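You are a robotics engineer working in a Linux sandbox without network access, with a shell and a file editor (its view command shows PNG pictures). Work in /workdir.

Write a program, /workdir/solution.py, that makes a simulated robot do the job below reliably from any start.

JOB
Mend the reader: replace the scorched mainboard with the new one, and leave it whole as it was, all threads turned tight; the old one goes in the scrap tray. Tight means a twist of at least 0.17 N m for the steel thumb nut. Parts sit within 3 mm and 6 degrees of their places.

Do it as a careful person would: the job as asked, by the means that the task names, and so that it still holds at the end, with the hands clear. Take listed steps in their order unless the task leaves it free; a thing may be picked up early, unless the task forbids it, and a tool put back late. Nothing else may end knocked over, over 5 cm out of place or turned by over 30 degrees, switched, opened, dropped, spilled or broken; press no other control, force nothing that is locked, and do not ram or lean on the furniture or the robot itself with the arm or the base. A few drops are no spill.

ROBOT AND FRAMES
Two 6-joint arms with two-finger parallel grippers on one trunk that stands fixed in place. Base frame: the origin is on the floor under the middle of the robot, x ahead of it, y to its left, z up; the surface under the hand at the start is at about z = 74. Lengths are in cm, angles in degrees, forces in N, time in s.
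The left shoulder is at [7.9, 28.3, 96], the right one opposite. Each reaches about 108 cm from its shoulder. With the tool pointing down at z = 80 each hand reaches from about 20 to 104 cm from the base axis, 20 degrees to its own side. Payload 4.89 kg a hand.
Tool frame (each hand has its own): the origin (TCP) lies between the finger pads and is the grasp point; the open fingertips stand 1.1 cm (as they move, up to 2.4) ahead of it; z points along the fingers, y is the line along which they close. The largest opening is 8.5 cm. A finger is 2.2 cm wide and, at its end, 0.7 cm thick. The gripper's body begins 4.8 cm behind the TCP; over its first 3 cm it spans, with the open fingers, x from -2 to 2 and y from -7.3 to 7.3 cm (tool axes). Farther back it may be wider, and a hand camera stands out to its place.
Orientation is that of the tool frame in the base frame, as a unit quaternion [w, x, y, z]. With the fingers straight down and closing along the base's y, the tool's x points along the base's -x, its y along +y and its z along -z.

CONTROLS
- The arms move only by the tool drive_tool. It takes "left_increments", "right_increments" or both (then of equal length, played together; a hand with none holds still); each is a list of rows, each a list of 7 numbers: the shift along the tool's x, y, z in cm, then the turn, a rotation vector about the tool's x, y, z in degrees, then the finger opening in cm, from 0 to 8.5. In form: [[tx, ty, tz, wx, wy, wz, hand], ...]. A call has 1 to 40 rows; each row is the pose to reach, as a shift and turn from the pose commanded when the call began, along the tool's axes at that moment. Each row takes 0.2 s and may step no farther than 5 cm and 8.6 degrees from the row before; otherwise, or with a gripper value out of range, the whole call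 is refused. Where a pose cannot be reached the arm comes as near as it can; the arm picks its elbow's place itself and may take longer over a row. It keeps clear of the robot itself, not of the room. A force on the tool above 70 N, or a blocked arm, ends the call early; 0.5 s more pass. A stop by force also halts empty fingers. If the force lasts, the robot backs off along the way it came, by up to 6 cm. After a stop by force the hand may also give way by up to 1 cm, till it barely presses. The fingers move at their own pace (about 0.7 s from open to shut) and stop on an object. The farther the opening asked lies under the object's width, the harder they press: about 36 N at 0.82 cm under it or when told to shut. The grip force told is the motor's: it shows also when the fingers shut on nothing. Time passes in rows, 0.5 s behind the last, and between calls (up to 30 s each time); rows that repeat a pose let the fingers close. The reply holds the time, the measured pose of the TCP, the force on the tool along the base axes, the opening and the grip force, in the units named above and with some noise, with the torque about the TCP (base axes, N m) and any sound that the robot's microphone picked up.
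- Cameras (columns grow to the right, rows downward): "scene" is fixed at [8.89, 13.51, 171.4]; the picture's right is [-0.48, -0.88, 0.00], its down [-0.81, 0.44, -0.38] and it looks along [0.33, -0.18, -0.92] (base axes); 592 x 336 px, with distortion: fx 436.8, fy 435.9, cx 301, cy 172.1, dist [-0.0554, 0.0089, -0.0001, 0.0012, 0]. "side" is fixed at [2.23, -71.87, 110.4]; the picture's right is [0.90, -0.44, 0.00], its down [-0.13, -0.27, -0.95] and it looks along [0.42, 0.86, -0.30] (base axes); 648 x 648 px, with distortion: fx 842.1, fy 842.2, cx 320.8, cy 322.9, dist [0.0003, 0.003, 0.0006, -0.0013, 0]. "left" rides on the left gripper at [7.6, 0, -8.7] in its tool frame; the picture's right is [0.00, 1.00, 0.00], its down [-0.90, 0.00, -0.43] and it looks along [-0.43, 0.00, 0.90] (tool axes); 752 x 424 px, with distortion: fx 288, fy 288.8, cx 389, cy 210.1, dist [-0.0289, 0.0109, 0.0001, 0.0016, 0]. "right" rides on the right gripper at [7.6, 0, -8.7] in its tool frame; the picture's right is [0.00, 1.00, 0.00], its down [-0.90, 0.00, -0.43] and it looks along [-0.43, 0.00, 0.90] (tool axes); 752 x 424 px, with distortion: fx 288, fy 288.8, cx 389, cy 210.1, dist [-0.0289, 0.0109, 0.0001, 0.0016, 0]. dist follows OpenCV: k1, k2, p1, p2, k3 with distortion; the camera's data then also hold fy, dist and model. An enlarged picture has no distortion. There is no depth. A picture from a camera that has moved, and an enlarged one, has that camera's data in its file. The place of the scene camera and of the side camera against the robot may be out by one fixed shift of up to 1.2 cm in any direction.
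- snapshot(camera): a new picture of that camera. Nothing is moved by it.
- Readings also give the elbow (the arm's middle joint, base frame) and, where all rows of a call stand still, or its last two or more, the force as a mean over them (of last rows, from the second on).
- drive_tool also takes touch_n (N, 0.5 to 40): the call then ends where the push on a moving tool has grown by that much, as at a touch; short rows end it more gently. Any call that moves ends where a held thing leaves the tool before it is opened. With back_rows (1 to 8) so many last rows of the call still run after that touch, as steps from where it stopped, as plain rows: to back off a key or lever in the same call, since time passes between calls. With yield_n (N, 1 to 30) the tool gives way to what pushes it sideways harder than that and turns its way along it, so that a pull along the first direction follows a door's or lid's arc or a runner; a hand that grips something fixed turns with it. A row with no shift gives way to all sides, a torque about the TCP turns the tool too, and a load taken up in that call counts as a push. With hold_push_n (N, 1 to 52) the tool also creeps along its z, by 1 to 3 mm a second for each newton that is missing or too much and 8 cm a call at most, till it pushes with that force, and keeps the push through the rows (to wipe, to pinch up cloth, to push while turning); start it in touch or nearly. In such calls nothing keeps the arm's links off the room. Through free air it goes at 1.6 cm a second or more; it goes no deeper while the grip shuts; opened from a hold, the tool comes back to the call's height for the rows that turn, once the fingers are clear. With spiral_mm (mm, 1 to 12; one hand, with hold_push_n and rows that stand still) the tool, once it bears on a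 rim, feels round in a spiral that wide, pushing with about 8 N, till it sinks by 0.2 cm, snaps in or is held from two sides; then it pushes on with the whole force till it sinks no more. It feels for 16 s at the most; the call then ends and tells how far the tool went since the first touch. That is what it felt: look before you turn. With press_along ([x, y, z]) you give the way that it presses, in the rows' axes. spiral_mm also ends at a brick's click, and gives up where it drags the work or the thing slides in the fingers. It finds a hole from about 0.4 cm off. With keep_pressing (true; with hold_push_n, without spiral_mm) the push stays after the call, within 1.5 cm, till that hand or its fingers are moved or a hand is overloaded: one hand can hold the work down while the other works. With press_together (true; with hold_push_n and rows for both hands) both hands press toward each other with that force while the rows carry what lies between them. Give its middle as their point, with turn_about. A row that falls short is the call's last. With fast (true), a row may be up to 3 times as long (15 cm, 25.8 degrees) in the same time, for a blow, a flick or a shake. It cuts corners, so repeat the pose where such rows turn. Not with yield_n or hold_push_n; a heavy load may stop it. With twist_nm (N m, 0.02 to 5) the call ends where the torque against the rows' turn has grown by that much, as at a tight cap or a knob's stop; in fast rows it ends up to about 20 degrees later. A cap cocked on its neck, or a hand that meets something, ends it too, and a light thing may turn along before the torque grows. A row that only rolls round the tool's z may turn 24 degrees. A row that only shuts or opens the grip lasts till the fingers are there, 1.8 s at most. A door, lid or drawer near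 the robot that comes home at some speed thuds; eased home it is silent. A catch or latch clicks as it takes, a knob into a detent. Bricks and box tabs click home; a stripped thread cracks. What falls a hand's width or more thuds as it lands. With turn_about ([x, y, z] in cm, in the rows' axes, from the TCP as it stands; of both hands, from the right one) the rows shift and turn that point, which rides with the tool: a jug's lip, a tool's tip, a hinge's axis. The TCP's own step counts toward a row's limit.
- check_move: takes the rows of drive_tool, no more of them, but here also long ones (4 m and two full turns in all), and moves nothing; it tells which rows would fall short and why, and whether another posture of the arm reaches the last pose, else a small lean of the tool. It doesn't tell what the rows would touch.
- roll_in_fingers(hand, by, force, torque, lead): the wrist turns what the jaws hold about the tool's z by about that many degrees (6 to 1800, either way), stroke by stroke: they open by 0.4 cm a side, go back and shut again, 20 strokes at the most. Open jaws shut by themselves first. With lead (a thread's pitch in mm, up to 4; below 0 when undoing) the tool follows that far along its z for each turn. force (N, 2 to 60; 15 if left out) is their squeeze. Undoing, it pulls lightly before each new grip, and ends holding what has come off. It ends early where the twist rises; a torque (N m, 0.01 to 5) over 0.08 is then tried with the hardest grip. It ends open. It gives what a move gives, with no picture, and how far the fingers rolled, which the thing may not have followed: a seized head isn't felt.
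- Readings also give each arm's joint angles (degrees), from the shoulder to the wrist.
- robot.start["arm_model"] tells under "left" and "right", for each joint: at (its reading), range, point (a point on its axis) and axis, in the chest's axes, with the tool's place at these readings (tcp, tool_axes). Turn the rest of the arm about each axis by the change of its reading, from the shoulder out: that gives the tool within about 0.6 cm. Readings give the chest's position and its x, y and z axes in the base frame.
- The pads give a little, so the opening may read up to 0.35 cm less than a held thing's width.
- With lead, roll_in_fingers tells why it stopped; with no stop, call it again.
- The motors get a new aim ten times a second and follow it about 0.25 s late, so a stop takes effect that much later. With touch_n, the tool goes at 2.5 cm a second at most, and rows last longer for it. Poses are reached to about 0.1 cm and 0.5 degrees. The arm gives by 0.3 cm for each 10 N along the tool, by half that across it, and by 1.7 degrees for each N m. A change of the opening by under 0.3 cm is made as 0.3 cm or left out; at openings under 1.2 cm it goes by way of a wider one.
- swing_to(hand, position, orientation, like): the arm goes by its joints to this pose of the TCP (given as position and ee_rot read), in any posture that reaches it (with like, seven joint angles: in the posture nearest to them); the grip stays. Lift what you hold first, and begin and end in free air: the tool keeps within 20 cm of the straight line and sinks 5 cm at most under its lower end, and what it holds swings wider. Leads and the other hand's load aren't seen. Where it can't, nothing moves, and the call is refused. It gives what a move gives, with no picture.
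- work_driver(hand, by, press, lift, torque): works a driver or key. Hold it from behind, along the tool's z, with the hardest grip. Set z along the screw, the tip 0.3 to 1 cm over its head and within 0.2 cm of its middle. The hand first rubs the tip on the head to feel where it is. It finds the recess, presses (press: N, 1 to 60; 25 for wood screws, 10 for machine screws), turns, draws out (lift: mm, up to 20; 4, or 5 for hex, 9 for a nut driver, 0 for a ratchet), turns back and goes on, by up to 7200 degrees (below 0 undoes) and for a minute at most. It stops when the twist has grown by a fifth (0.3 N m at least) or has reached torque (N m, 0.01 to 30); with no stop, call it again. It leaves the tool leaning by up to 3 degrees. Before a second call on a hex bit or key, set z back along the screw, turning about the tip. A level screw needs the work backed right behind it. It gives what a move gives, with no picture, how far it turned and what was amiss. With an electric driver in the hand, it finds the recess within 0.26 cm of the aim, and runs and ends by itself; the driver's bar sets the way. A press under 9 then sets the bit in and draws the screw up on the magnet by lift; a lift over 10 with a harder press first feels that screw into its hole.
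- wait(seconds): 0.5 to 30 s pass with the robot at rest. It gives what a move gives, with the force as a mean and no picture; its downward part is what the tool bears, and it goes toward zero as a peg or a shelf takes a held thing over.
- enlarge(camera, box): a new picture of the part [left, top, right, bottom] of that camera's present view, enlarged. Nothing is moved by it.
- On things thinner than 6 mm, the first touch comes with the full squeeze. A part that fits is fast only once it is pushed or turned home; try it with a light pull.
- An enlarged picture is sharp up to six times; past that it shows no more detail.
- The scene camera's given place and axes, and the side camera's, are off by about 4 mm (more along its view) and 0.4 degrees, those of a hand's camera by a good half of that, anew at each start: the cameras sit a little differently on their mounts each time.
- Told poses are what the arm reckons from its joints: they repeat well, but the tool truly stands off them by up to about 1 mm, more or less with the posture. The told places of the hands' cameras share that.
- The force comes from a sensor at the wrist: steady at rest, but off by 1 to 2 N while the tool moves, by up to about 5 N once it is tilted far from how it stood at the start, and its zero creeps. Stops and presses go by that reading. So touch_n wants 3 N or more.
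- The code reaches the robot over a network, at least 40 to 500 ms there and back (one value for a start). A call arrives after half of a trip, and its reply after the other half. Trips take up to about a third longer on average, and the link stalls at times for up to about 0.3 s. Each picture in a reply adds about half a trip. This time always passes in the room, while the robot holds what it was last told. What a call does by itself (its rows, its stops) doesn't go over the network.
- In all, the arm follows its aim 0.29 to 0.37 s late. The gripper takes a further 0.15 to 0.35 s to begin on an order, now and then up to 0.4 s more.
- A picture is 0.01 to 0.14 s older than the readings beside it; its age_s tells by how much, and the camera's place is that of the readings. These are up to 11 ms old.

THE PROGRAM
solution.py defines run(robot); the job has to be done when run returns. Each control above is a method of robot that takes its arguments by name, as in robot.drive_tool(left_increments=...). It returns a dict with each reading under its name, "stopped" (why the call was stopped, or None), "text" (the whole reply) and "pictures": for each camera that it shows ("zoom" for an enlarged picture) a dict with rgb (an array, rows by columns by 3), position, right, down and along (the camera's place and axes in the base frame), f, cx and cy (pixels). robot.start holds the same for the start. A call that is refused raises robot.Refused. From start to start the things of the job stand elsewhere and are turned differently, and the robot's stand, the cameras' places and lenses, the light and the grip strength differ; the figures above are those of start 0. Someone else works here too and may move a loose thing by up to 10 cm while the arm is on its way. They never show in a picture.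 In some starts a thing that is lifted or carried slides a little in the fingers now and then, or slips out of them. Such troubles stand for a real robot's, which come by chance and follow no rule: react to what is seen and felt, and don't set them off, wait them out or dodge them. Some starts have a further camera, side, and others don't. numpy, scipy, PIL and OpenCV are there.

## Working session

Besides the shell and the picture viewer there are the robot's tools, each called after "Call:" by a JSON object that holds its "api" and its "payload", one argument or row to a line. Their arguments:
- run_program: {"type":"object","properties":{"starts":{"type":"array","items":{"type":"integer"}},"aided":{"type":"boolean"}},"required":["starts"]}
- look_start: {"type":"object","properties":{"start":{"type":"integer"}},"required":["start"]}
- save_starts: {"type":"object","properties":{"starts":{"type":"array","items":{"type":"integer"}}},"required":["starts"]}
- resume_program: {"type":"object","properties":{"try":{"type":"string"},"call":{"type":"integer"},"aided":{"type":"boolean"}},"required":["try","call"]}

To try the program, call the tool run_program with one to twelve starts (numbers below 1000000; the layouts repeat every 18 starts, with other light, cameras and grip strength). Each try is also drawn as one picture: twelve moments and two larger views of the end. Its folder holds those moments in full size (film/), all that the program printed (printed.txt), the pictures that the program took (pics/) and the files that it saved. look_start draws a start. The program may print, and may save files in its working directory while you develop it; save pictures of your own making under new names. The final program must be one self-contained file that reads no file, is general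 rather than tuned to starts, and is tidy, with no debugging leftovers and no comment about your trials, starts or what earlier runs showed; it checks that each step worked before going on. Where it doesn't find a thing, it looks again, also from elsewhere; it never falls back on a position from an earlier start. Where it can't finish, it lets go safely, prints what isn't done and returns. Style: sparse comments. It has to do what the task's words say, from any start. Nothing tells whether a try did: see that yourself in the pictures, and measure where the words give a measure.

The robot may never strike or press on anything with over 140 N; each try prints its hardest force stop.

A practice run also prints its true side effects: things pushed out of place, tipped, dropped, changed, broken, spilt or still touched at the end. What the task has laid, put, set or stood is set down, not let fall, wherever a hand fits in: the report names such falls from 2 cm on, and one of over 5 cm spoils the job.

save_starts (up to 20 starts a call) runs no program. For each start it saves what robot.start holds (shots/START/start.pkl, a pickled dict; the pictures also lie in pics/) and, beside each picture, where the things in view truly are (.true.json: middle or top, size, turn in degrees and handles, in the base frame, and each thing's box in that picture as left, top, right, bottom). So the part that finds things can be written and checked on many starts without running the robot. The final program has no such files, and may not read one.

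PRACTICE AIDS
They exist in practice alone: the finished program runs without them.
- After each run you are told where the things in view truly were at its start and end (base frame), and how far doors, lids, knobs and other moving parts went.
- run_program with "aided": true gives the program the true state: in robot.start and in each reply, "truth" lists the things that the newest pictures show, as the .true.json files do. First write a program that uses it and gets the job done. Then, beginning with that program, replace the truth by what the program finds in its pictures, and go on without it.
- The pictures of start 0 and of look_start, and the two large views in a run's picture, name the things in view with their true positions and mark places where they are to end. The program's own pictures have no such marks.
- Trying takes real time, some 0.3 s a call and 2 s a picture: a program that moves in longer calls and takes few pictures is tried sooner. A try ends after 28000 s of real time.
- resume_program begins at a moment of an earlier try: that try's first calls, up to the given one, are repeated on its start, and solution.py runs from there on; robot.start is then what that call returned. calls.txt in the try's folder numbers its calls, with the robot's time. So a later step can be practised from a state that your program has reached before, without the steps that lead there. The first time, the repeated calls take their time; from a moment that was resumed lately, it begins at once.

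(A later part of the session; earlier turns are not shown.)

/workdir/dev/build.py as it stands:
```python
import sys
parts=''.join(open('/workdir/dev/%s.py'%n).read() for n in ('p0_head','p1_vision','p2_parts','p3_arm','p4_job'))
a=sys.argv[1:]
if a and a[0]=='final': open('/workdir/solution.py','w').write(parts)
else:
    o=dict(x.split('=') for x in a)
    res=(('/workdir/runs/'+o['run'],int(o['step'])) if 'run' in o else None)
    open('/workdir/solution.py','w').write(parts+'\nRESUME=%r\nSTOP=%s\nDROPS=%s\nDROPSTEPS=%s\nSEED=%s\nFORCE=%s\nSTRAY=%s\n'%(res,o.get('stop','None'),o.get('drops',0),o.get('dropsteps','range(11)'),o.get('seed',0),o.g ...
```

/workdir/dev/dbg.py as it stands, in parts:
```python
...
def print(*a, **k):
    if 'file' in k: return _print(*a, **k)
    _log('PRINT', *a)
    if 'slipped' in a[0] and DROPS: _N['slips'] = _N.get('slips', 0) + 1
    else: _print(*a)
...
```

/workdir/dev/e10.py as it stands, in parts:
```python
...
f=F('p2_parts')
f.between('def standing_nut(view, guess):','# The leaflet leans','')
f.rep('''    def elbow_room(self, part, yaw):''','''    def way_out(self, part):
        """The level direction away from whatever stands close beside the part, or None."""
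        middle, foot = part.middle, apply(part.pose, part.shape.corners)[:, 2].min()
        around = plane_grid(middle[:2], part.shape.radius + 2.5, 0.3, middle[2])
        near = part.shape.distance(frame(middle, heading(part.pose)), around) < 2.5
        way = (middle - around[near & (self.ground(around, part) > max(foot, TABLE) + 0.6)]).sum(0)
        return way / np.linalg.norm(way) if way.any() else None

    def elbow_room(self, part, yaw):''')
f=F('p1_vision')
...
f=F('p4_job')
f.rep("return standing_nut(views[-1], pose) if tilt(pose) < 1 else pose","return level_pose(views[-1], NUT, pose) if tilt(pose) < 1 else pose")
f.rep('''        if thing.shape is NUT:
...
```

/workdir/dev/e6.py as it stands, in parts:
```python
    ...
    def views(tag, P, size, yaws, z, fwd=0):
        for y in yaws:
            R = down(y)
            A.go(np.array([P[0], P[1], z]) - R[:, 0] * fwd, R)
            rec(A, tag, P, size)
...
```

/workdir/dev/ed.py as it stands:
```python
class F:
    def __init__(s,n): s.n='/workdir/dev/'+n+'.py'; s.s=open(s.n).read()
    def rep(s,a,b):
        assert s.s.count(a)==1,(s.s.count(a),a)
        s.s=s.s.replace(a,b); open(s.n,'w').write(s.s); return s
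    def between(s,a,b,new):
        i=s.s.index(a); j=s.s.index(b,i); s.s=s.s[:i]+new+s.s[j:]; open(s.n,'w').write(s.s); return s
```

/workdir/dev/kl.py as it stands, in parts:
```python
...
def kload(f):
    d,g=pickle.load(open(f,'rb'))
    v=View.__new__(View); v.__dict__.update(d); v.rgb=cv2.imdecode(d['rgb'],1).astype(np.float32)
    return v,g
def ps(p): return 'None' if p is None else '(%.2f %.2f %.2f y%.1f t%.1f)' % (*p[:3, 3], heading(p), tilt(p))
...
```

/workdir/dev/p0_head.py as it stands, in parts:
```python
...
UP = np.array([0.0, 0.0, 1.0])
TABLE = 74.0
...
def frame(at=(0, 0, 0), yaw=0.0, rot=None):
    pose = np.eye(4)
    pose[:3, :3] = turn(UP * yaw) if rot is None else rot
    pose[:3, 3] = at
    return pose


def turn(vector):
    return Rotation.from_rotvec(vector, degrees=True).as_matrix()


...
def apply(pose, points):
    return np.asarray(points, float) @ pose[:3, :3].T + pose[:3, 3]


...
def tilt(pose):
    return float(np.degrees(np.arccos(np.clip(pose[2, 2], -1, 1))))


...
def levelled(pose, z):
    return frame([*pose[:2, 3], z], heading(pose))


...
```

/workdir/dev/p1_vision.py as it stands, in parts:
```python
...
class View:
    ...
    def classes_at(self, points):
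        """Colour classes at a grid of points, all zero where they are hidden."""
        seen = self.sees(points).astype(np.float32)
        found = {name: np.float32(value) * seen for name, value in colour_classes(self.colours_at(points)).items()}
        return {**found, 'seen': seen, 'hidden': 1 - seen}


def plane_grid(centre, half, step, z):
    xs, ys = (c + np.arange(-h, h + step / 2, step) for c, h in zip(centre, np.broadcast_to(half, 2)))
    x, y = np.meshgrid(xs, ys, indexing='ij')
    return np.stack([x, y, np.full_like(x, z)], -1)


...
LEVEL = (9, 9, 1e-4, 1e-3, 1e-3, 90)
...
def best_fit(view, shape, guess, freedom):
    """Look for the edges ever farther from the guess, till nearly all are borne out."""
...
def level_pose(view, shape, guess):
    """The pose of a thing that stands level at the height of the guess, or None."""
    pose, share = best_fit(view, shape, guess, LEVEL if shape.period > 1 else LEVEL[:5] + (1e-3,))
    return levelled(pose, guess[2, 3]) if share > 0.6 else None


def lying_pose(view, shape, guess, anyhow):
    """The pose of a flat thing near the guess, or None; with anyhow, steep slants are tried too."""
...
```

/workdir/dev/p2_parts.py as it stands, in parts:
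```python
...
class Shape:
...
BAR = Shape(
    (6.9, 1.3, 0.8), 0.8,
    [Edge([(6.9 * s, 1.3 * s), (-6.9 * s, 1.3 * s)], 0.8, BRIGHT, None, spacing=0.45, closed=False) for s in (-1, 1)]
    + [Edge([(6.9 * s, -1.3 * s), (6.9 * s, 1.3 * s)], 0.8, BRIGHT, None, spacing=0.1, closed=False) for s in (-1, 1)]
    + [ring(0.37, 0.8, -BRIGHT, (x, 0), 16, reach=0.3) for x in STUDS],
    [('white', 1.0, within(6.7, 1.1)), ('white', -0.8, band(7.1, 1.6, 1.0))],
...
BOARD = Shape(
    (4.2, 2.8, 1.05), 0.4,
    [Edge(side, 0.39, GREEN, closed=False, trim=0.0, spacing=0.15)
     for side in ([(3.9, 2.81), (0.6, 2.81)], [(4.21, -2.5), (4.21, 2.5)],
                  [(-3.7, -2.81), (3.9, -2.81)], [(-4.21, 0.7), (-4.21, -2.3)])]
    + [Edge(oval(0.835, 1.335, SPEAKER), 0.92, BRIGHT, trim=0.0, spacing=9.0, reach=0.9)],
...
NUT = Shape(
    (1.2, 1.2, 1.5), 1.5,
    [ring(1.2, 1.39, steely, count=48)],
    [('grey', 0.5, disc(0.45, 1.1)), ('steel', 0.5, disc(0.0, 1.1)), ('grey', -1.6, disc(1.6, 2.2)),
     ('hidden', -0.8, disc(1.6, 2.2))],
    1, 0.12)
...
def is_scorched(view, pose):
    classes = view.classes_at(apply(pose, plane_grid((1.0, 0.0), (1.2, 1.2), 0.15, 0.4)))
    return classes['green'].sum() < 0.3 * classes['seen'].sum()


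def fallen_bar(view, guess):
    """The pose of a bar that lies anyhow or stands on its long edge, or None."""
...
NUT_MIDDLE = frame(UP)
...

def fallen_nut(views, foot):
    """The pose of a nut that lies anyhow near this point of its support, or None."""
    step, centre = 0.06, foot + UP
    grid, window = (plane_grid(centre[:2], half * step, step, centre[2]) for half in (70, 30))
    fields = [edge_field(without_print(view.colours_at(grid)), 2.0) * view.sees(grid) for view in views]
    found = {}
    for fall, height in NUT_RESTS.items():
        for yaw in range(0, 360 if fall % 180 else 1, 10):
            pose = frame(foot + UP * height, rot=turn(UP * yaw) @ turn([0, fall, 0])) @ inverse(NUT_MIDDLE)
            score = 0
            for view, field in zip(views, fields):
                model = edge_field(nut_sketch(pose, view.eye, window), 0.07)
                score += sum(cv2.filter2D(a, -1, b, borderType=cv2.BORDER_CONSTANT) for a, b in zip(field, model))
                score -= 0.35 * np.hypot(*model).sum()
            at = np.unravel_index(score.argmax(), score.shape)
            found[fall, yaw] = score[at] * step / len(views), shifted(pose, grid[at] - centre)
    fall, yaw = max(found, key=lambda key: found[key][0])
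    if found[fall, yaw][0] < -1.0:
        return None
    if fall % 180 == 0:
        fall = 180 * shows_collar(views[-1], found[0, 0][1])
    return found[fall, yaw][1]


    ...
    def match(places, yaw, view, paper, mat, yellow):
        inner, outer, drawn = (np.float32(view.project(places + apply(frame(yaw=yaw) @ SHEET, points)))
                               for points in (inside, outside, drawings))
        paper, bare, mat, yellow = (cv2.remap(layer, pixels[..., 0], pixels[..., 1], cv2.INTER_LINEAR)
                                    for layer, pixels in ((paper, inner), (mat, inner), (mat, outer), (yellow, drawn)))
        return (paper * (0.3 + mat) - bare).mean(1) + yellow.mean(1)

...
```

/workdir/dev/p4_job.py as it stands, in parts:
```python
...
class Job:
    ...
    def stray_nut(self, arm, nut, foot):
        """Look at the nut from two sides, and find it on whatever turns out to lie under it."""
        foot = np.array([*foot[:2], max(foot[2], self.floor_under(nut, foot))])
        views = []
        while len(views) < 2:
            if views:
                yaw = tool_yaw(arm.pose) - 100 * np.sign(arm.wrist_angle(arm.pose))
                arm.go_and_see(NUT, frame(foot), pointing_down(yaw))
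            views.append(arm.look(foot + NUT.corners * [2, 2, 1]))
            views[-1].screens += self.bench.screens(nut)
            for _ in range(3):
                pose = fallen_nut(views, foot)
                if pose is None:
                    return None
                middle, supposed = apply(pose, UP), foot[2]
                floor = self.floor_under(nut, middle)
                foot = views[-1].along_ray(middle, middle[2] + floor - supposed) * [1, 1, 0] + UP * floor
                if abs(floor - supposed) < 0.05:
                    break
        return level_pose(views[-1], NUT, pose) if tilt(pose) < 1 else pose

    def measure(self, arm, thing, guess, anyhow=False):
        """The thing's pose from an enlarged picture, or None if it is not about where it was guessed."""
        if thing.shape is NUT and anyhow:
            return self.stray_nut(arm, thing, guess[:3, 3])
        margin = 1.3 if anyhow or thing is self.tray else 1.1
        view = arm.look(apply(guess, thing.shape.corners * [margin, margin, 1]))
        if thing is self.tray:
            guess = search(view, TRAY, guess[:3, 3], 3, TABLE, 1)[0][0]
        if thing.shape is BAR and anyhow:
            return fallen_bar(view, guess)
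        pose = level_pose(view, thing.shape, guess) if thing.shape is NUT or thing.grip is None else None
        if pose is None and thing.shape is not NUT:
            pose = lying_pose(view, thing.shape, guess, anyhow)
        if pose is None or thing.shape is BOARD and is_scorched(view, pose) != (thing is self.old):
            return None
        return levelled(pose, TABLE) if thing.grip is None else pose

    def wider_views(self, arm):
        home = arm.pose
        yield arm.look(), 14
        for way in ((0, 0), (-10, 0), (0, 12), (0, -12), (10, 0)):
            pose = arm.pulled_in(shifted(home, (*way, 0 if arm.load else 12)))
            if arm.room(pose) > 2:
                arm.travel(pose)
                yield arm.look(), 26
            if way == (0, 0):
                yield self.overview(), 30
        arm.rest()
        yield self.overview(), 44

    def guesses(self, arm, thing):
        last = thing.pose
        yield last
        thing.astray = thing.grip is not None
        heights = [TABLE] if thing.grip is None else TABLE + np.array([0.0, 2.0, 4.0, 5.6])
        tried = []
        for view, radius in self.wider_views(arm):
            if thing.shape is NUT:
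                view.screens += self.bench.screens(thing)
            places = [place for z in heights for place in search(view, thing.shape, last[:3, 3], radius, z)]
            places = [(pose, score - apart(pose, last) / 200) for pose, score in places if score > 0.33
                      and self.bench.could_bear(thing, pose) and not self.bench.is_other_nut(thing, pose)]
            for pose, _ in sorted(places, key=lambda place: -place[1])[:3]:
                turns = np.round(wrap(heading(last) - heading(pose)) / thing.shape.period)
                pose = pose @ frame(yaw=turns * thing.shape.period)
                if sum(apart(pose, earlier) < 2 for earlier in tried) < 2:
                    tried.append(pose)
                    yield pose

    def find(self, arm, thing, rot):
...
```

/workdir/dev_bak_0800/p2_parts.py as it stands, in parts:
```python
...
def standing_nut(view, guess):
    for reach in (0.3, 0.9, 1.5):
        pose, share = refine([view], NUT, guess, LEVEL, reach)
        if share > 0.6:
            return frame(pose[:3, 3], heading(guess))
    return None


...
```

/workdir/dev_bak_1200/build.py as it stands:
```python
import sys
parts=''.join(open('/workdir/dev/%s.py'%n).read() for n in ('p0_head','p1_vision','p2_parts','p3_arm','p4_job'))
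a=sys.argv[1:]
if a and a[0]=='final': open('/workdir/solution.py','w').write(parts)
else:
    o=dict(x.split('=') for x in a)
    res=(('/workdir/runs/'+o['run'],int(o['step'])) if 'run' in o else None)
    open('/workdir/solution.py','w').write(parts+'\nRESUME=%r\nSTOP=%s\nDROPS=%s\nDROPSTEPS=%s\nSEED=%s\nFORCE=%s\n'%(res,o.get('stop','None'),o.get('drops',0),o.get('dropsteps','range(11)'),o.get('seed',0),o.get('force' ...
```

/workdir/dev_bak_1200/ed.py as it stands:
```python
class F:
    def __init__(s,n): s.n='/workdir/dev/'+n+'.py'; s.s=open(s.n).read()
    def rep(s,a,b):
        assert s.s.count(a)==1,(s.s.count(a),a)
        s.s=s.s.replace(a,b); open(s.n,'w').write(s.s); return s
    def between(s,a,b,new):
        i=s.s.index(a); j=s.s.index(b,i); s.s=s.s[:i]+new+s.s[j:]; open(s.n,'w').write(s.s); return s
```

View /workdir/m.png

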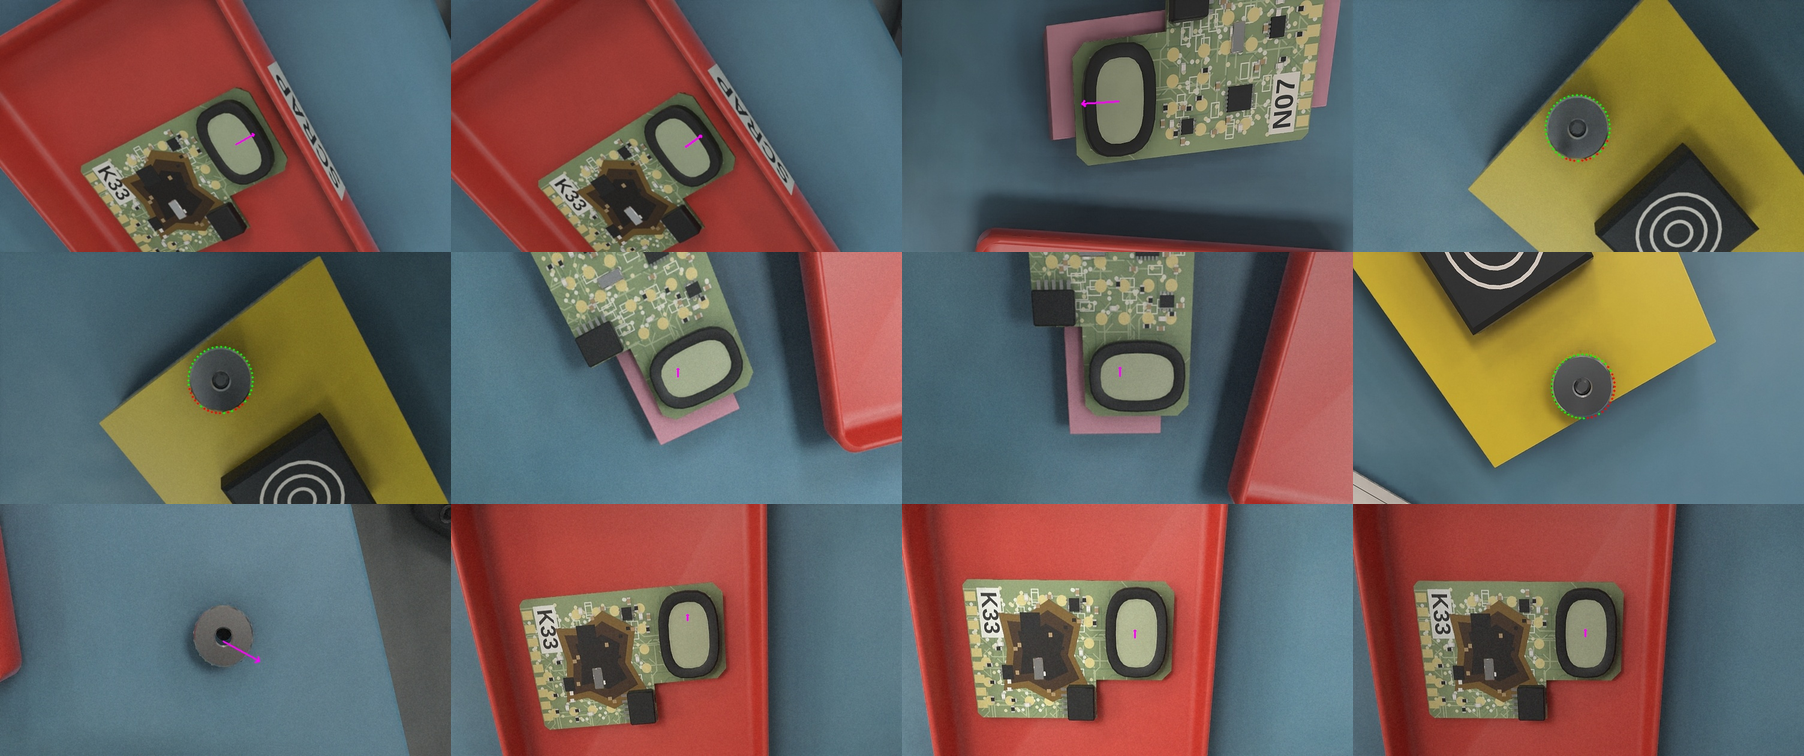

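```bash
cd /workdir/dev && cat p1_vision.py; cat kl.py
```

```text
# ---------------------------------------------------------------- pictures

MAT_COLOUR = np.array([0.78, 1.05, 1.17]) * 110
BRIGHT = np.array([0.34, 0.33, 0.33])
YELLOW = np.array([0.5, 0.3, -0.8])
GREEN = np.array([-0.2, 1.2, -1.0])
WARM = np.array([1.2, 0.0, -0.8])
RED = np.array([1.0, -0.5, -0.5])


def steely(rgb):
    return 0.7 * rgb.mean(-1) - abs(rgb[..., 0] - rgb[..., 2] - 5)


def white_balance(rgb, otherwise=np.ones(3)):
    pixels = rgb[::2, ::2].reshape(-1, 3).astype(float)
    light = pixels.mean(1)
    mat = pixels[(pixels[:, 2] - pixels[:, 0] > 0.18 * light) & (light > 45)]
    return MAT_COLOUR / np.median(mat, 0) if len(mat) > 0.04 * len(pixels) else otherwise


def ramp(value, low, high):
    return np.clip((value - low) / (high - low), 0, 1)


def colour_classes(rgb):
    light = rgb.mean(-1)
    r, g, b = np.moveaxis(rgb / (light[..., None] + 4), -1, 0)
    yellow = ramp(g - b, 0.45, 0.65) * ramp(light, 30, 50)
    mat = ramp(b - r, 0.16, 0.28) * ramp(light, 35, 50) * ramp(light, 175, 155)
    neutral = ramp(abs(b - r), 0.24, 0.14) * ramp(abs(g - b), 0.2, 0.1)
    return {
        'mat': mat,
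        'yellow': yellow,
        'red': ramp(r - g, 0.45, 0.7) * ramp(g - b, -0.12, -0.04),
        'green': ramp(g - b, 0.06, 0.16) * ramp(r - g, 0.22, 0.12) * (1 - yellow) * ramp(light, 55, 75),
        'dark': ramp(light, 85, 55) * ramp(abs(b - r), 0.4, 0.25),
        'white': neutral * ramp(light, 135, 165),
        'grey': neutral * ramp(light, 35, 55),
        'steel': ramp(abs(b - r), 0.33, 0.2) * ramp(abs(g - b), 0.2, 0.1) * ramp(light, 25, 45),
    }


def shaded(points, eye, pose, boxes):
    """Which points lie behind one of the boxes (given in pose), seen from the eye."""
    hidden = np.zeros(points.shape[:-1], bool)
    local = inverse(pose)
    start = apply(local, eye)
    ray = apply(local, points) - start
    ray[abs(ray) < 1e-9] = 1e-9
    for low, high in boxes:
        a, b = (np.array(low) - start) / ray, (np.array(high) - start) / ray
        enter, leave = np.minimum(a, b).max(-1), np.maximum(a, b).min(-1)
        hidden |= (enter < leave) & (enter < 0.995) & (leave > 0)
    return hidden


class View:
    """A picture with its camera, and the things known to stand in the way."""

    def __init__(self, picture, gain, mount=np.zeros(6), screens=()):
        self.rgb = (picture['rgb'] * gain).astype(np.float32)
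        axes = np.stack([picture['right'], picture['down'], picture['along']], 1)
        self.told = frame(picture['position'], rot=Rotation.from_matrix(axes).as_matrix())
        self.pose = nudged(self.told, mount)
        self.focus = np.array([picture['f'], picture.get('fy', picture['f'])])
        self.centre = np.array([picture['cx'], picture['cy']])
        self.dist = picture.get('dist', np.zeros(5))
        self.screens = list(screens)
        self.size = np.array(self.rgb.shape[1::-1])

    @property
    def eye(self):
        return self.pose[:3, 3]

    def project(self, points, pose=None):
        local = apply(inverse(self.pose if pose is None else pose), points)
        x, y = np.moveaxis(local[..., :2] / np.maximum(local[..., 2:], 0.1), -1, 0)
        k1, k2, p1, p2, k3 = self.dist
        r = np.minimum(x * x + y * y, 3.0)
        scale = 1 + r * (k1 + r * (k2 + r * k3))
        x, y = x * scale + 2 * p1 * x * y + p2 * (r + 2 * x * x), y * scale + p1 * (r + 2 * y * y) + 2 * p2 * x * y
        return np.stack([x, y], -1) * self.focus + self.centre

    def sees(self, points):
        pixels = self.project(points)
        seen = ((pixels > 2) & (pixels < self.size - 3)).all(-1)
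        for pose, boxes in self.screens:
            seen &= ~shaded(points, self.eye, pose, boxes)
        return seen

    def along_ray(self, point, z):
        """The point at height z that is seen in the same place."""
        return self.eye + (point - self.eye) * (z - self.eye[2]) / (point[2] - self.eye[2])

    def colours_at(self, points):
        pixels = self.project(points).astype(np.float32)
        step = np.median(np.linalg.norm(np.diff(pixels, axis=0), axis=-1))
        source = cv2.GaussianBlur(self.rgb, (0, 0), np.clip(0.35 * step, 0.6, 4.0))
        return cv2.remap(source, pixels[..., 0], pixels[..., 1], cv2.INTER_LINEAR)

    def classes_at(self, points):
        """Colour classes at a grid of points, all zero where they are hidden."""
        seen = self.sees(points).astype(np.float32)
        found = {name: np.float32(value) * seen for name, value in colour_classes(self.colours_at(points)).items()}
        return {**found, 'seen': seen, 'hidden': 1 - seen}


def plane_grid(centre, half, step, z):
    xs, ys = (c + np.arange(-h, h + step / 2, step) for c, h in zip(centre, np.broadcast_to(half, 2)))
    x, y = np.meshgrid(xs, ys, indexing='ij')
    return np.stack([x, y, np.full_like(x, z)], -1)


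# ---------------------------------------------------------------- edges

class Edge:
    """Points along a level outline that runs anticlockwise round its face.

    tint: the colour that the face has more of than its surround; wall: depth of the side below it
    (None leaves out the side that faces the camera); reach: how far off it can be told from others.
    """

    def __init__(self, corners, z, tint, wall=0.0, reach=2.0, spacing=0.3, trim=0.2, closed=True):
        corners = np.array(corners, float)
        ends = np.roll(corners, -1, 0)
        points, tangents = [], []
        for a, b in list(zip(corners, ends))[:None if closed else -1]:
            length = np.linalg.norm(b - a)
            count = max(1, int((length - 2 * trim) / spacing))
            for s in trim + (np.arange(count) + 0.5) / count * (length - 2 * trim):
                points.append([*(a + (b - a) * s / length), z])
                tangents.append([*((b - a) / length), 0.0])
        self.points, self.tangents = np.array(points), np.array(tangents)
        self.outward = np.cross(self.tangents, UP)
        self.tint, self.wall, self.reach = tint, wall, reach

    def visible(self, eye):
        facing = ((eye - self.points) * self.outward).sum(1) > 0
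        if self.wall is None:
            return self.points[~facing], self.tangents[~facing]
        return self.points - np.outer(facing, UP) * self.wall, self.tangents


def rectangle(hx, hy, cx=0.0, cy=0.0):
    return [(cx - hx, cy - hy), (cx + hx, cy - hy), (cx + hx, cy + hy), (cx - hx, cy + hy)]


def ring(radius, z, tint, centre=(0, 0), count=24, **options):
    angles = np.arange(count) * 2 * np.pi / count
    corners = np.stack([np.cos(angles), np.sin(angles)], 1) * radius / np.cos(np.pi / count) + centre
    return Edge(corners, z, tint, spacing=9.0, trim=0.0, **options)


def trace(view, shape, pose, reach):
    """Look across each visible edge point for the colour step that belongs to it."""
    eye = apply(inverse(pose), view.eye)
    found = []
    for edge in shape.edges:
        if edge.reach < reach:
            continue
        local, tangents = edge.visible(eye)
        keep = view.sees(apply(pose, local)) & ~shaded(local, eye, np.eye(4), shape.screens)
        if not keep.any():
            continue
        local, tangents = local[keep], tangents[keep]
        pixels = view.project(apply(pose, local))
        along = view.project(apply(pose, local + 0.01 * tangents)) - pixels
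        along /= np.linalg.norm(along, axis=1, keepdims=True)
        normal = np.stack([-along[:, 1], along[:, 0]], 1)
        scale = view.focus[0] / np.linalg.norm(local - eye, axis=1)
        span = max(3.0, reach * float(np.median(scale)))
        blur = max(1.0, span / 14)
        steps = np.arange(-np.ceil(span + 2), np.ceil(span + 2) + 0.1, 0.5)
        grid = (pixels[:, None, None] + normal[:, None, None] * steps[:, None, None]
                + along[:, None, None] * np.linspace(-2, 2, 5)[:, None])
        channel = edge.tint(view.rgb) if callable(edge.tint) else view.rgb @ edge.tint.astype(np.float32)
        profile = map_coordinates(channel, [grid[..., 1], grid[..., 0]], order=1, mode='nearest').mean(-1)
        drop = -gaussian_filter1d(profile, 2 * blur, axis=1, order=1, mode='nearest') * 5 * blur
        peak = np.zeros_like(drop, bool)
        peak[:, 1:-1] = (drop[:, 1:-1] >= drop[:, :-2]) & (drop[:, 1:-1] > drop[:, 2:])
        merit = np.where(peak, np.sqrt(np.maximum(drop, 0)) * np.exp(-0.5 * (steps / span) ** 2), 0)
        best = np.clip(merit.argmax(1), 1, len(steps) - 2)
        before, top, after = (drop[np.arange(len(best)), best + k] for k in (-1, 0, 1))
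        offset = steps[best] + 0.25 * (before - after) / np.minimum(before - 2 * top + after, -1e-6)
        weight = ramp(top, 3, 12) * (merit.max(1) > 0)
        found.append(np.column_stack([local, pixels + normal * np.nan_to_num(offset)[:, None], normal, scale, weight]))
    return np.vstack(found) if found else np.zeros((0, 9))


def misfit(view, marks, pose, camera=None):
    """Distance, in cm at the part, between traced edges and the model's."""
    pixels = view.project(apply(pose, marks[:, :3]), camera)
    return ((pixels - marks[:, 3:5]) * marks[:, 5:7]).sum(1) / marks[:, 7]


def robust(error, weight, scale):
    return weight * np.sign(error) * np.sqrt(np.log1p((error / scale) ** 2))


def support(view, shape, pose):
    """The share of the visible edge points that the picture bears out, and their number."""
    marks = trace(view, shape, pose, 0.08)
    if len(marks) < 12:
        return 0.0, len(marks)
    near = abs(misfit(view, marks, pose)) < np.maximum(0.045, 1.0 / marks[:, 7])
    return float((near & (marks[:, 8] > 0.4)).mean()), len(marks)


LEVEL = (9, 9, 1e-4, 1e-3, 1e-3, 90)
LOOSE = (9, 9, 2.0, 10, 10, 90)


def refine(views, shape, guess, freedom=LEVEL, reach=0.9):
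    """Fit a part's edges; freedom is how far each of the six pose numbers may stray."""
    freedom = np.array(freedom, float)
    pivot = frame(UP * shape.face)
    x = np.zeros(6)

    def posed(values):
        return nudged(guess @ pivot, values * freedom) @ inverse(pivot)

    for span in [r for r in (1.5, 0.9, 0.5, 0.3) if r <= reach] + [0.2, 0.12, 0.08]:
        marks = [trace(view, shape, posed(x), span) for view in views]
        if sum(len(m) for m in marks) < 12:
            return posed(x), 0.0
        scale = max(0.015, span / 5)

        def errors(values):
            pose = posed(values)
            parts = [robust(misfit(view, m, pose), m[:, 8], scale) for view, m in zip(views, marks)]
            return np.concatenate(parts + [values * 3])

        x = least_squares(errors, x, x_scale='jac', max_nfev=25).x
    shares = np.array([support(view, shape, posed(x)) for view in views])
    return posed(x), float(shares[:, 0] @ shares[:, 1] / max(shares[:, 1].sum(), 1))


def best_fit(view, shape, guess, freedom):
    """Look for the edges ever farther from the guess, till nearly all are borne out."""
    best = guess, 0.0
    for reach in (0.3, 0.9, 1.5):
        best = max(best, refine([view], shape, guess, freedom, reach), key=lambda fit: fit[1])
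        if best[1] > 0.88:
            return best
    if shape.slender and best[1] > 0.35:
        slid = [best[0] @ frame((x, 0, 0)) for x in np.linspace(-4, 4, 101)]
        start = max(slid, key=lambda pose: np.prod(support(view, shape, pose)))
        return refine([view], shape, start, freedom, 0.2)
    return best


def level_pose(view, shape, guess):
    """The pose of a thing that stands level at the height of the guess, or None."""
    pose, share = best_fit(view, shape, guess, LEVEL if shape.period > 1 else LEVEL[:5] + (1e-3,))
    return levelled(pose, guess[2, 3]) if share > 0.6 else None


def lying_pose(view, shape, guess, anyhow):
    """The pose of a flat thing near the guess, or None; with anyhow, steep slants are tried too."""
    level, level_share = best_fit(view, shape, levelled(guess, guess[2, 3]), LEVEL)
    pose, share = best_fit(view, shape, level if tilt(guess) < 2 else guess, LOOSE)
    if anyhow and max(level_share, share) < 0.85:
        middle = apply(guess, UP * shape.face)
        for roll, pitch, reach in product((0, 20, -20, 45, -45), (0, 20, -20), (0.9, 1.5)):
            slanted = frame(rot=turn(UP * heading(guess)) @ turn([roll, pitch, 0])) @ frame(-UP * shape.face)
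            height = max(middle[2], TABLE - apply(slanted, shape.corners)[:, 2].min())
            fit = refine([view], shape, shifted(slanted, view.along_ray(middle, height)), LOOSE, reach)
            if fit[1] > share and apply(fit[0], shape.corners)[:, 2].min() > TABLE - 0.6:
                pose, share = fit
    if max(level_share, share) <= 0.6:
        return None
    same = apart(pose, level) < 0.4 and abs(pose[2, 3] - level[2, 3]) < 0.2 and tilt(pose) < 1.5
    if level_share > 0.6 and (same or level_share > share):
        return level
    return levelled(pose, pose[2, 3]) if tilt(pose) < 1.0 else pose


def fit_mount(views, shape, guess):
    """Find how a hand camera really sits, from views of one part lying level at a known height."""
    spread = np.array([9, 9, 90, 0.3, 0.3, 0.3, 0.3, 0.3, 0.3])
    x = np.zeros(9)
    for span in (0.9, 0.5, 0.2, 0.12, 0.08):
        marks = [trace(view, shape, guess @ frame([*x[:2], 0], x[2]), span) for view in views]

        def errors(values):
            pose = guess @ frame([*values[:2], 0], values[2])
            parts = [robust(misfit(view, m, pose, nudged(view.told, values[3:])), m[:, 8], max(0.015, span / 5))
                     for view, m in zip(views, marks)]
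            return np.concatenate(parts + [values / spread * 2])

        x = least_squares(errors, x, x_scale='jac', max_nfev=25).x
        for view in views:
            view.pose = nudged(view.told, x[3:])
    pose = guess @ frame([*x[:2], 0], x[2])
    return x[3:], pose, min(support(view, shape, pose)[0] for view in views)


def search(view, shape, centre, radius, z, count=3):
    """Places near the centre where the colours match a part lying level with its foot at z."""
    step = shape.grain if np.max(radius) < 25 else 1.5 * shape.grain
    half = int(np.ceil(shape.radius / step)) + 5
    grid = plane_grid(centre[:2], np.array(radius) + half * step, step, z + shape.face)
    classes = view.classes_at(grid)
    local = plane_grid((0, 0), half * step, step, 0.0)
    best, yaws = np.full(grid.shape[:2], -9.0), np.zeros(grid.shape[:2])
    for yaw in np.arange(0, shape.period, 6.0):
        x, y, _ = np.moveaxis(local @ turn(UP * yaw), -1, 0)
        score = 0
        for name, weight, region in shape.patches:
            mask = region(x, y).astype(np.float32)
            score = score + weight * cv2.filter2D(classes[name], -1, mask / mask.sum(), borderType=cv2.BORDER_CONSTANT)
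        yaws[score > best] = yaw
        best = np.maximum(best, score)
    best, yaws, grid = (a[half:-half, half:-half] for a in (best, yaws, grid))
    places = []
    for _ in range(count):
        at = np.unravel_index(best.argmax(), best.shape)
        places.append((frame([*grid[at][:2], z], yaws[at]), float(best[at])))
        best[np.linalg.norm(grid - grid[at], axis=-1) < 0.7 * shape.radius] = -9
    return places


import pickle,sys,glob
exec(''.join(open('/workdir/dev/%s.py'%n).read() for n in ('p0_head','p1_vision','p2_parts','p3_arm','p4_job')))
def kload(f):
    d,g=pickle.load(open(f,'rb'))
    v=View.__new__(View); v.__dict__.update(d); v.rgb=cv2.imdecode(d['rgb'],1).astype(np.float32)
    return v,g
def ps(p): return 'None' if p is None else '(%.2f %.2f %.2f y%.1f t%.1f)' % (*p[:3, 3], heading(p), tilt(p))
def draw(view,shape,pose,r=20):
    im=np.clip(view.rgb,0,255).astype('u1').copy(); m=trace(view,shape,pose,0.08)
    for p,e,w,s in zip(view.project(apply(pose,m[:,:3])),misfit(view,m,pose),m[:,8],m[:,7]):
        cv2.circle(im,(int(p[0]*16),int(p[1]*16)),r,(0,255,0) if abs(e)<max(0.045,1/s) and w>0.4 else (255,0,0),-1,cv2.LINE_AA,4)
    return im
```

```bash
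cd /workdir/dev && cat > t_ph.py <<'E'
from kl import *
import re,os
rows=[]
for f in sorted(glob.glob('/workdir/runs/0[23]*/log.txt')):
    d=os.path.dirname(f)
    for l in open(f):
        m=re.match(r'\[\s*(\d+).*-> \w+ thumb nut \(([\d.-]+) ([\d.-]+) ([\d.-]+) y([\d.-]+) t([\d.]+)\).*anyhow',l)
        if not m: continue
        k=d+'/k%04d_nutA.pkl'%int(m.group(1))
        if not os.path.exists(k): continue
        v,g=kload(k)
        x,y,z,yaw,t=map(float,m.groups()[1:])
        if t<1: pose=frame((x,y,z))
        elif t>179: pose=frame((x,y,z),rot=turn([0,180,0]))
        else:
            yaw2=yaw if t<90.001 else yaw
            pose=frame((x,y,z),rot=turn(UP*yaw)@turn([0,t,0]))
        mid=apply(pose,UP)
        c=v.classes_at(plane_grid(mid[:2],0.6,0.1,mid[2]))
        rows.append((c['green'].mean(),d[-13:],m.group(1),t,mid.round(1),round(float(c['steel'].mean()),2)))
rows.sort(key=lambda r:-r[0])
print(len(rows))
for r in rows[:36]: print('%.2f'%r[0],*r[1:])
E
python t_ph.py; cat > t_ck.py <<'E'
from kl import *
for n in ('0547_nutA','0552_nutA','0556_nutA','0587_nutA','0590_nut','0599_nut','0608_nut','0617_nut','0626_nut','0632_nutA','0664_nutA'):
    v,g=kload('/workdir/runs/035_start1066/k%s.pkl'%n)
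    g=frame((43.6,4.7,78.6)) if n<'066' else frame((33.3,-21.3,75))
    a=best_fit(v,NUT,g,LEVEL[:5]+(1e-3,)); b=best_fit(v,NUT,g,(9,9,0.3,20,20,1e-3))
    print(n,ps(a[0]),'%.2f'%a[1],ps(b[0]),'%.2f'%b[1],apply(b[0],UP*1.5).round(2))
E
python t_ck.py
```

```text
526
1.00 035_start1059 88 44.0 [ 86.4 -16.8  77.6] 0.03
1.00 035_start1059 368 44.0 [ 86.4 -16.8  77.6] 0.07
1.00 035_start1066 664 44.0 [ 32.7 -21.4  76.6] 0.11
1.00 035_start1068 516 180.0 [69.2  0.2 76. ] 0.01
1.00 035_start1068 533 180.0 [69.2  0.3 76. ] 0.1
1.00 035_start1066 703 44.0 [ 32.5 -21.5  76.6] 0.19
1.00 035_start1066 690 44.0 [ 32.5 -21.4  76.6] 0.13
0.98 035_start1066 709 44.0 [ 32.5 -21.4  76.6] 0.14
0.98 035_start1068 498 180.0 [68.6  0.6 76. ] 0.04
0.97 035_start1066 677 44.0 [ 32.5 -21.5  76.6] 0.14
0.97 035_start1059 383 180.0 [ 87.  -17.2  77. ] 0.19
0.96 035_start1059 218 180.0 [ 87.1 -17.2  77. ] 0.3
0.95 035_start1059 302 180.0 [ 87.1 -17.2  77. ] 0.28
0.89 035_start1059 143 180.0 [ 87.2 -17.2  77. ] 0.33
0.88 035_start1059 467 180.0 [ 87.2 -17.2  77. ] 0.32
0.67 025_start1016 55 44.0 [62.7 30.2 75.2] 0.32
0.60 029_start1037 291 180.0 [82.9  2.4 78.5] 0.29
0.58 028_start1025 59 44.0 [58.3 39.2 75.2] 0.42
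0.12 028_start1032 57 44.0 [73.7 20.6 75.2] 0.91
0.10 035_start1066 106 90.0 [53.1 20.6 75.2] 0.94
0.09 028_start1027 316 180.0 [68.6 27.3 74.5] 0.79
0.08 030_start1051 432 90.0 [67.6  5.6 79.2] 0.94
0.08 028_start1035 436 180.0 [68.2 -4.8 74.5] 0.79
0.08 3_start360029 116 180.0 [78.8  6.6 78.5] 0.74
0.08 028_start1031 68 180.0 [38.2 -4.2 74.5] 0.79
0.08 3_start360029 57 180.0 [78.8  6.6 78.5] 0.74
0.08 025_start1015 51 180.0 [65.3 16.3 78.5] 0.73
0.08 3_start360029 17 180.0 [78.8  6.6 78.5] 0.74
0.08 3_start360029 76 180.0 [78.9  6.5 78.5] 0.74
0.08 3_start360029 37 180.0 [78.7  6.5 78.5] 0.74
0.08 029_start1044 58 180.0 [48.7 23.9 74.5] 0.81
0.07 3_start360029 66 180.0 [78.9  6.5 78.5] 0.74
0.07 3_start360029 47 180.0 [78.8  6.6 78.5] 0.74
0.07 030_start1049 414 180.0 [45.7 23.2 74.5] 0.81
0.07 3_start360029 86 180.0 [78.9  6.6 78.5] 0.75
0.07 030_start1053 92 0.0 [57.9  9.8 79. ] 0.76
0547_nutA (43.56 4.56 78.60 y-0.0 t0.0) 0.50 (43.71 4.92 78.53 y-0.6 t14.2) 0.94 [43.56  4.58 79.98]
0552_nutA (43.57 4.72 78.60 y-0.0 t0.0) 0.58 (43.69 4.94 78.59 y-0.7 t14.9) 0.94 [43.54  4.59 80.04]
0556_nutA (43.55 4.57 78.60 y-0.0 t0.0) 0.50 (43.71 4.94 78.57 y-0.7 t14.6) 0.94 [43.56  4.59 80.02]
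0587_nutA (43.58 4.70 78.60 y0.0 t0.0) 0.90 (43.65 4.80 78.90 y-0.5 t10.3) 0.96 [43.48  4.59 80.37]
0590_nut (43.52 4.58 78.60 y-0.0 t0.0) 0.58 (43.72 5.03 78.78 y-1.1 t18.7) 1.00 [43.53  4.59 80.2 ]
0599_nut (43.63 4.79 78.60 y0.0 t0.0) 0.50 (43.70 4.97 78.73 y-0.7 t15.5) 0.90 [43.55  4.6  80.17]
0608_nut (43.71 4.73 78.60 y0.0 t0.0) 0.54 (43.68 4.98 78.83 y-0.9 t16.3) 1.00 [43.5   4.59 80.27]
0617_nut (43.62 4.79 78.60 y-0.0 t0.0) 0.54 (43.70 4.96 78.71 y-0.7 t15.5) 0.96 [43.55  4.59 80.16]
0626_nut (43.70 4.71 78.60 y0.0 t0.0) 0.54 (43.67 4.97 78.81 y-0.9 t16.5) 1.00 [43.5   4.58 80.25]
0632_nutA (43.55 4.56 78.60 y0.0 t0.0) 0.62 (43.68 4.95 78.57 y-0.7 t14.7) 0.94 [43.53  4.6  80.02]
0664_nutA (33.17 -21.46 75.00 y0.0 t0.0) 0.21 (33.04 -21.37 75.05 y0.2 t7.1) 0.31 [ 33.16 -21.52  76.54]
```

```bash
cd /workdir/dev && python - <<'E'
from ed import F
f=F('p2_parts')
f.rep("""def fallen_nut(views, foot):""","""def standing_nut(view, guess):
    \"\"\"The pose of a nut that stands upright, or cocked on the tip of its stud, or None.\"\"\"
    pose = level_pose(view, NUT, guess)
    if pose is not None:
        return pose
    pose, share = best_fit(view, NUT, guess, (9, 9, 0.3, 20, 20, 1e-3))
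    return levelled(pose @ NUT_MIDDLE, guess[2, 3]) if share > 0.8 and tilt(pose) < 25 else None


def fallen_nut(views, foot):""")
f.rep("""    if found[fall, yaw][0] < -1.0:
        return None
""","""    score, pose = found[fall, yaw]
    middle = apply(pose, UP)
    is_speaker = views[-1].classes_at(plane_grid(middle[:2], 0.6, 0.1, middle[2]))['green'].mean() > 0.8
    if score < -1.0 or is_speaker:
        return None
""")
f=F('p4_job')
f.rep("return level_pose(views[-1], NUT, pose) if tilt(pose) < 1 else pose","return standing_nut(views[-1], pose) if tilt(pose) < 1 else pose")
f.between("        if thing.shape is BAR and anyhow:\n","    def wider_views","""        if thing.shape is NUT:
            return standing_nut(view, guess)
        if thing.shape is BAR and anyhow:
            return fallen_bar(view, guess)
        pose = level_pose(view, thing.shape, guess) if thing.grip is None else None
        if pose is None:
            pose = lying_pose(view, thing.shape, guess, anyhow)
        if pose is None or thing.shape is BOARD and is_scorched(view, pose) != (thing is self.old):
            return None
        return levelled(pose, TABLE) if thing.grip is None else pose

""")
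E
grep -n "def levelled" -A3 p0_head.py; python build.py run=035_start1066 step=9 stray="(7,43.6,4.81,79.5)"
```

```text
73:def levelled(pose, z):
74-    return frame([*pose[:2, 3], z], heading(pose))
75-
76-
```

Call:
{"api": "resume_program", "payload": {
  "try": "035_start1066",
  "call": 543
}}

```text
start 1066: the program ran to its end; ended at 1584 s after 177 calls; force stops 0; side effects: none; picture: runs/036_start1066/film.png
truly, at the start (base frame, cm): reader housing middle [42.7, 10.7, 76.7], turned -79.0 degrees; mainboard middle [49.6, -9.3, 75.9], turned 8.0 degrees; yellow cover middle [42.5, 11.3, 77.8], turned -79.0 degrees; steel thumb nut middle [41.4, 17.3, 78.8], turned -79.0 degrees; steel thumb nut middle [43.7, 5.3, 78.8], turned -79.0 degrees; scrap tray top [36.0, -20.3, 74.4], turned -90.0 degrees; spare rest middle [49.6, -9.3, 74.7], turned -82.0 degrees; leaflet middle [70.1, 0.1, 87.3], turned -95.0 degrees; scrap tray middle [36.0, -20.3, 75.3], turned -90.0 degrees
truly, at the end (base frame, cm): reader housing middle [43.5, 10.1, 76.7], turned -88.0 degrees; mainboard middle [43.6, 10.8, 76.1], turned 2.0 degrees; yellow cover middle [43.5, 10.8, 77.8], turned -89.0 degrees; steel thumb nut middle [43.3, 16.8, 78.8], turned 161.0 degrees; steel thumb nut middle [43.7, 4.7, 78.8], turned 27.0 degrees; scorched mainboard middle [35.9, -20.4, 74.9], turned 90.0 degrees; scrap tray top [36.0, -20.3, 74.4], turned -90.0 degrees; scrap tray middle [36.0, -20.3, 75.3], turned -90.0 degrees; spare rest middle [49.6, -9.3, 74.7], turned -82.0 degrees; leaflet middle [70.1, 0.1, 87.3], turned -95.0 degrees
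The reader is mended: new board in, both nuts tight, the old board in the scrap tray.
slips None calls 177 clock 1583.6 cpu 9
```

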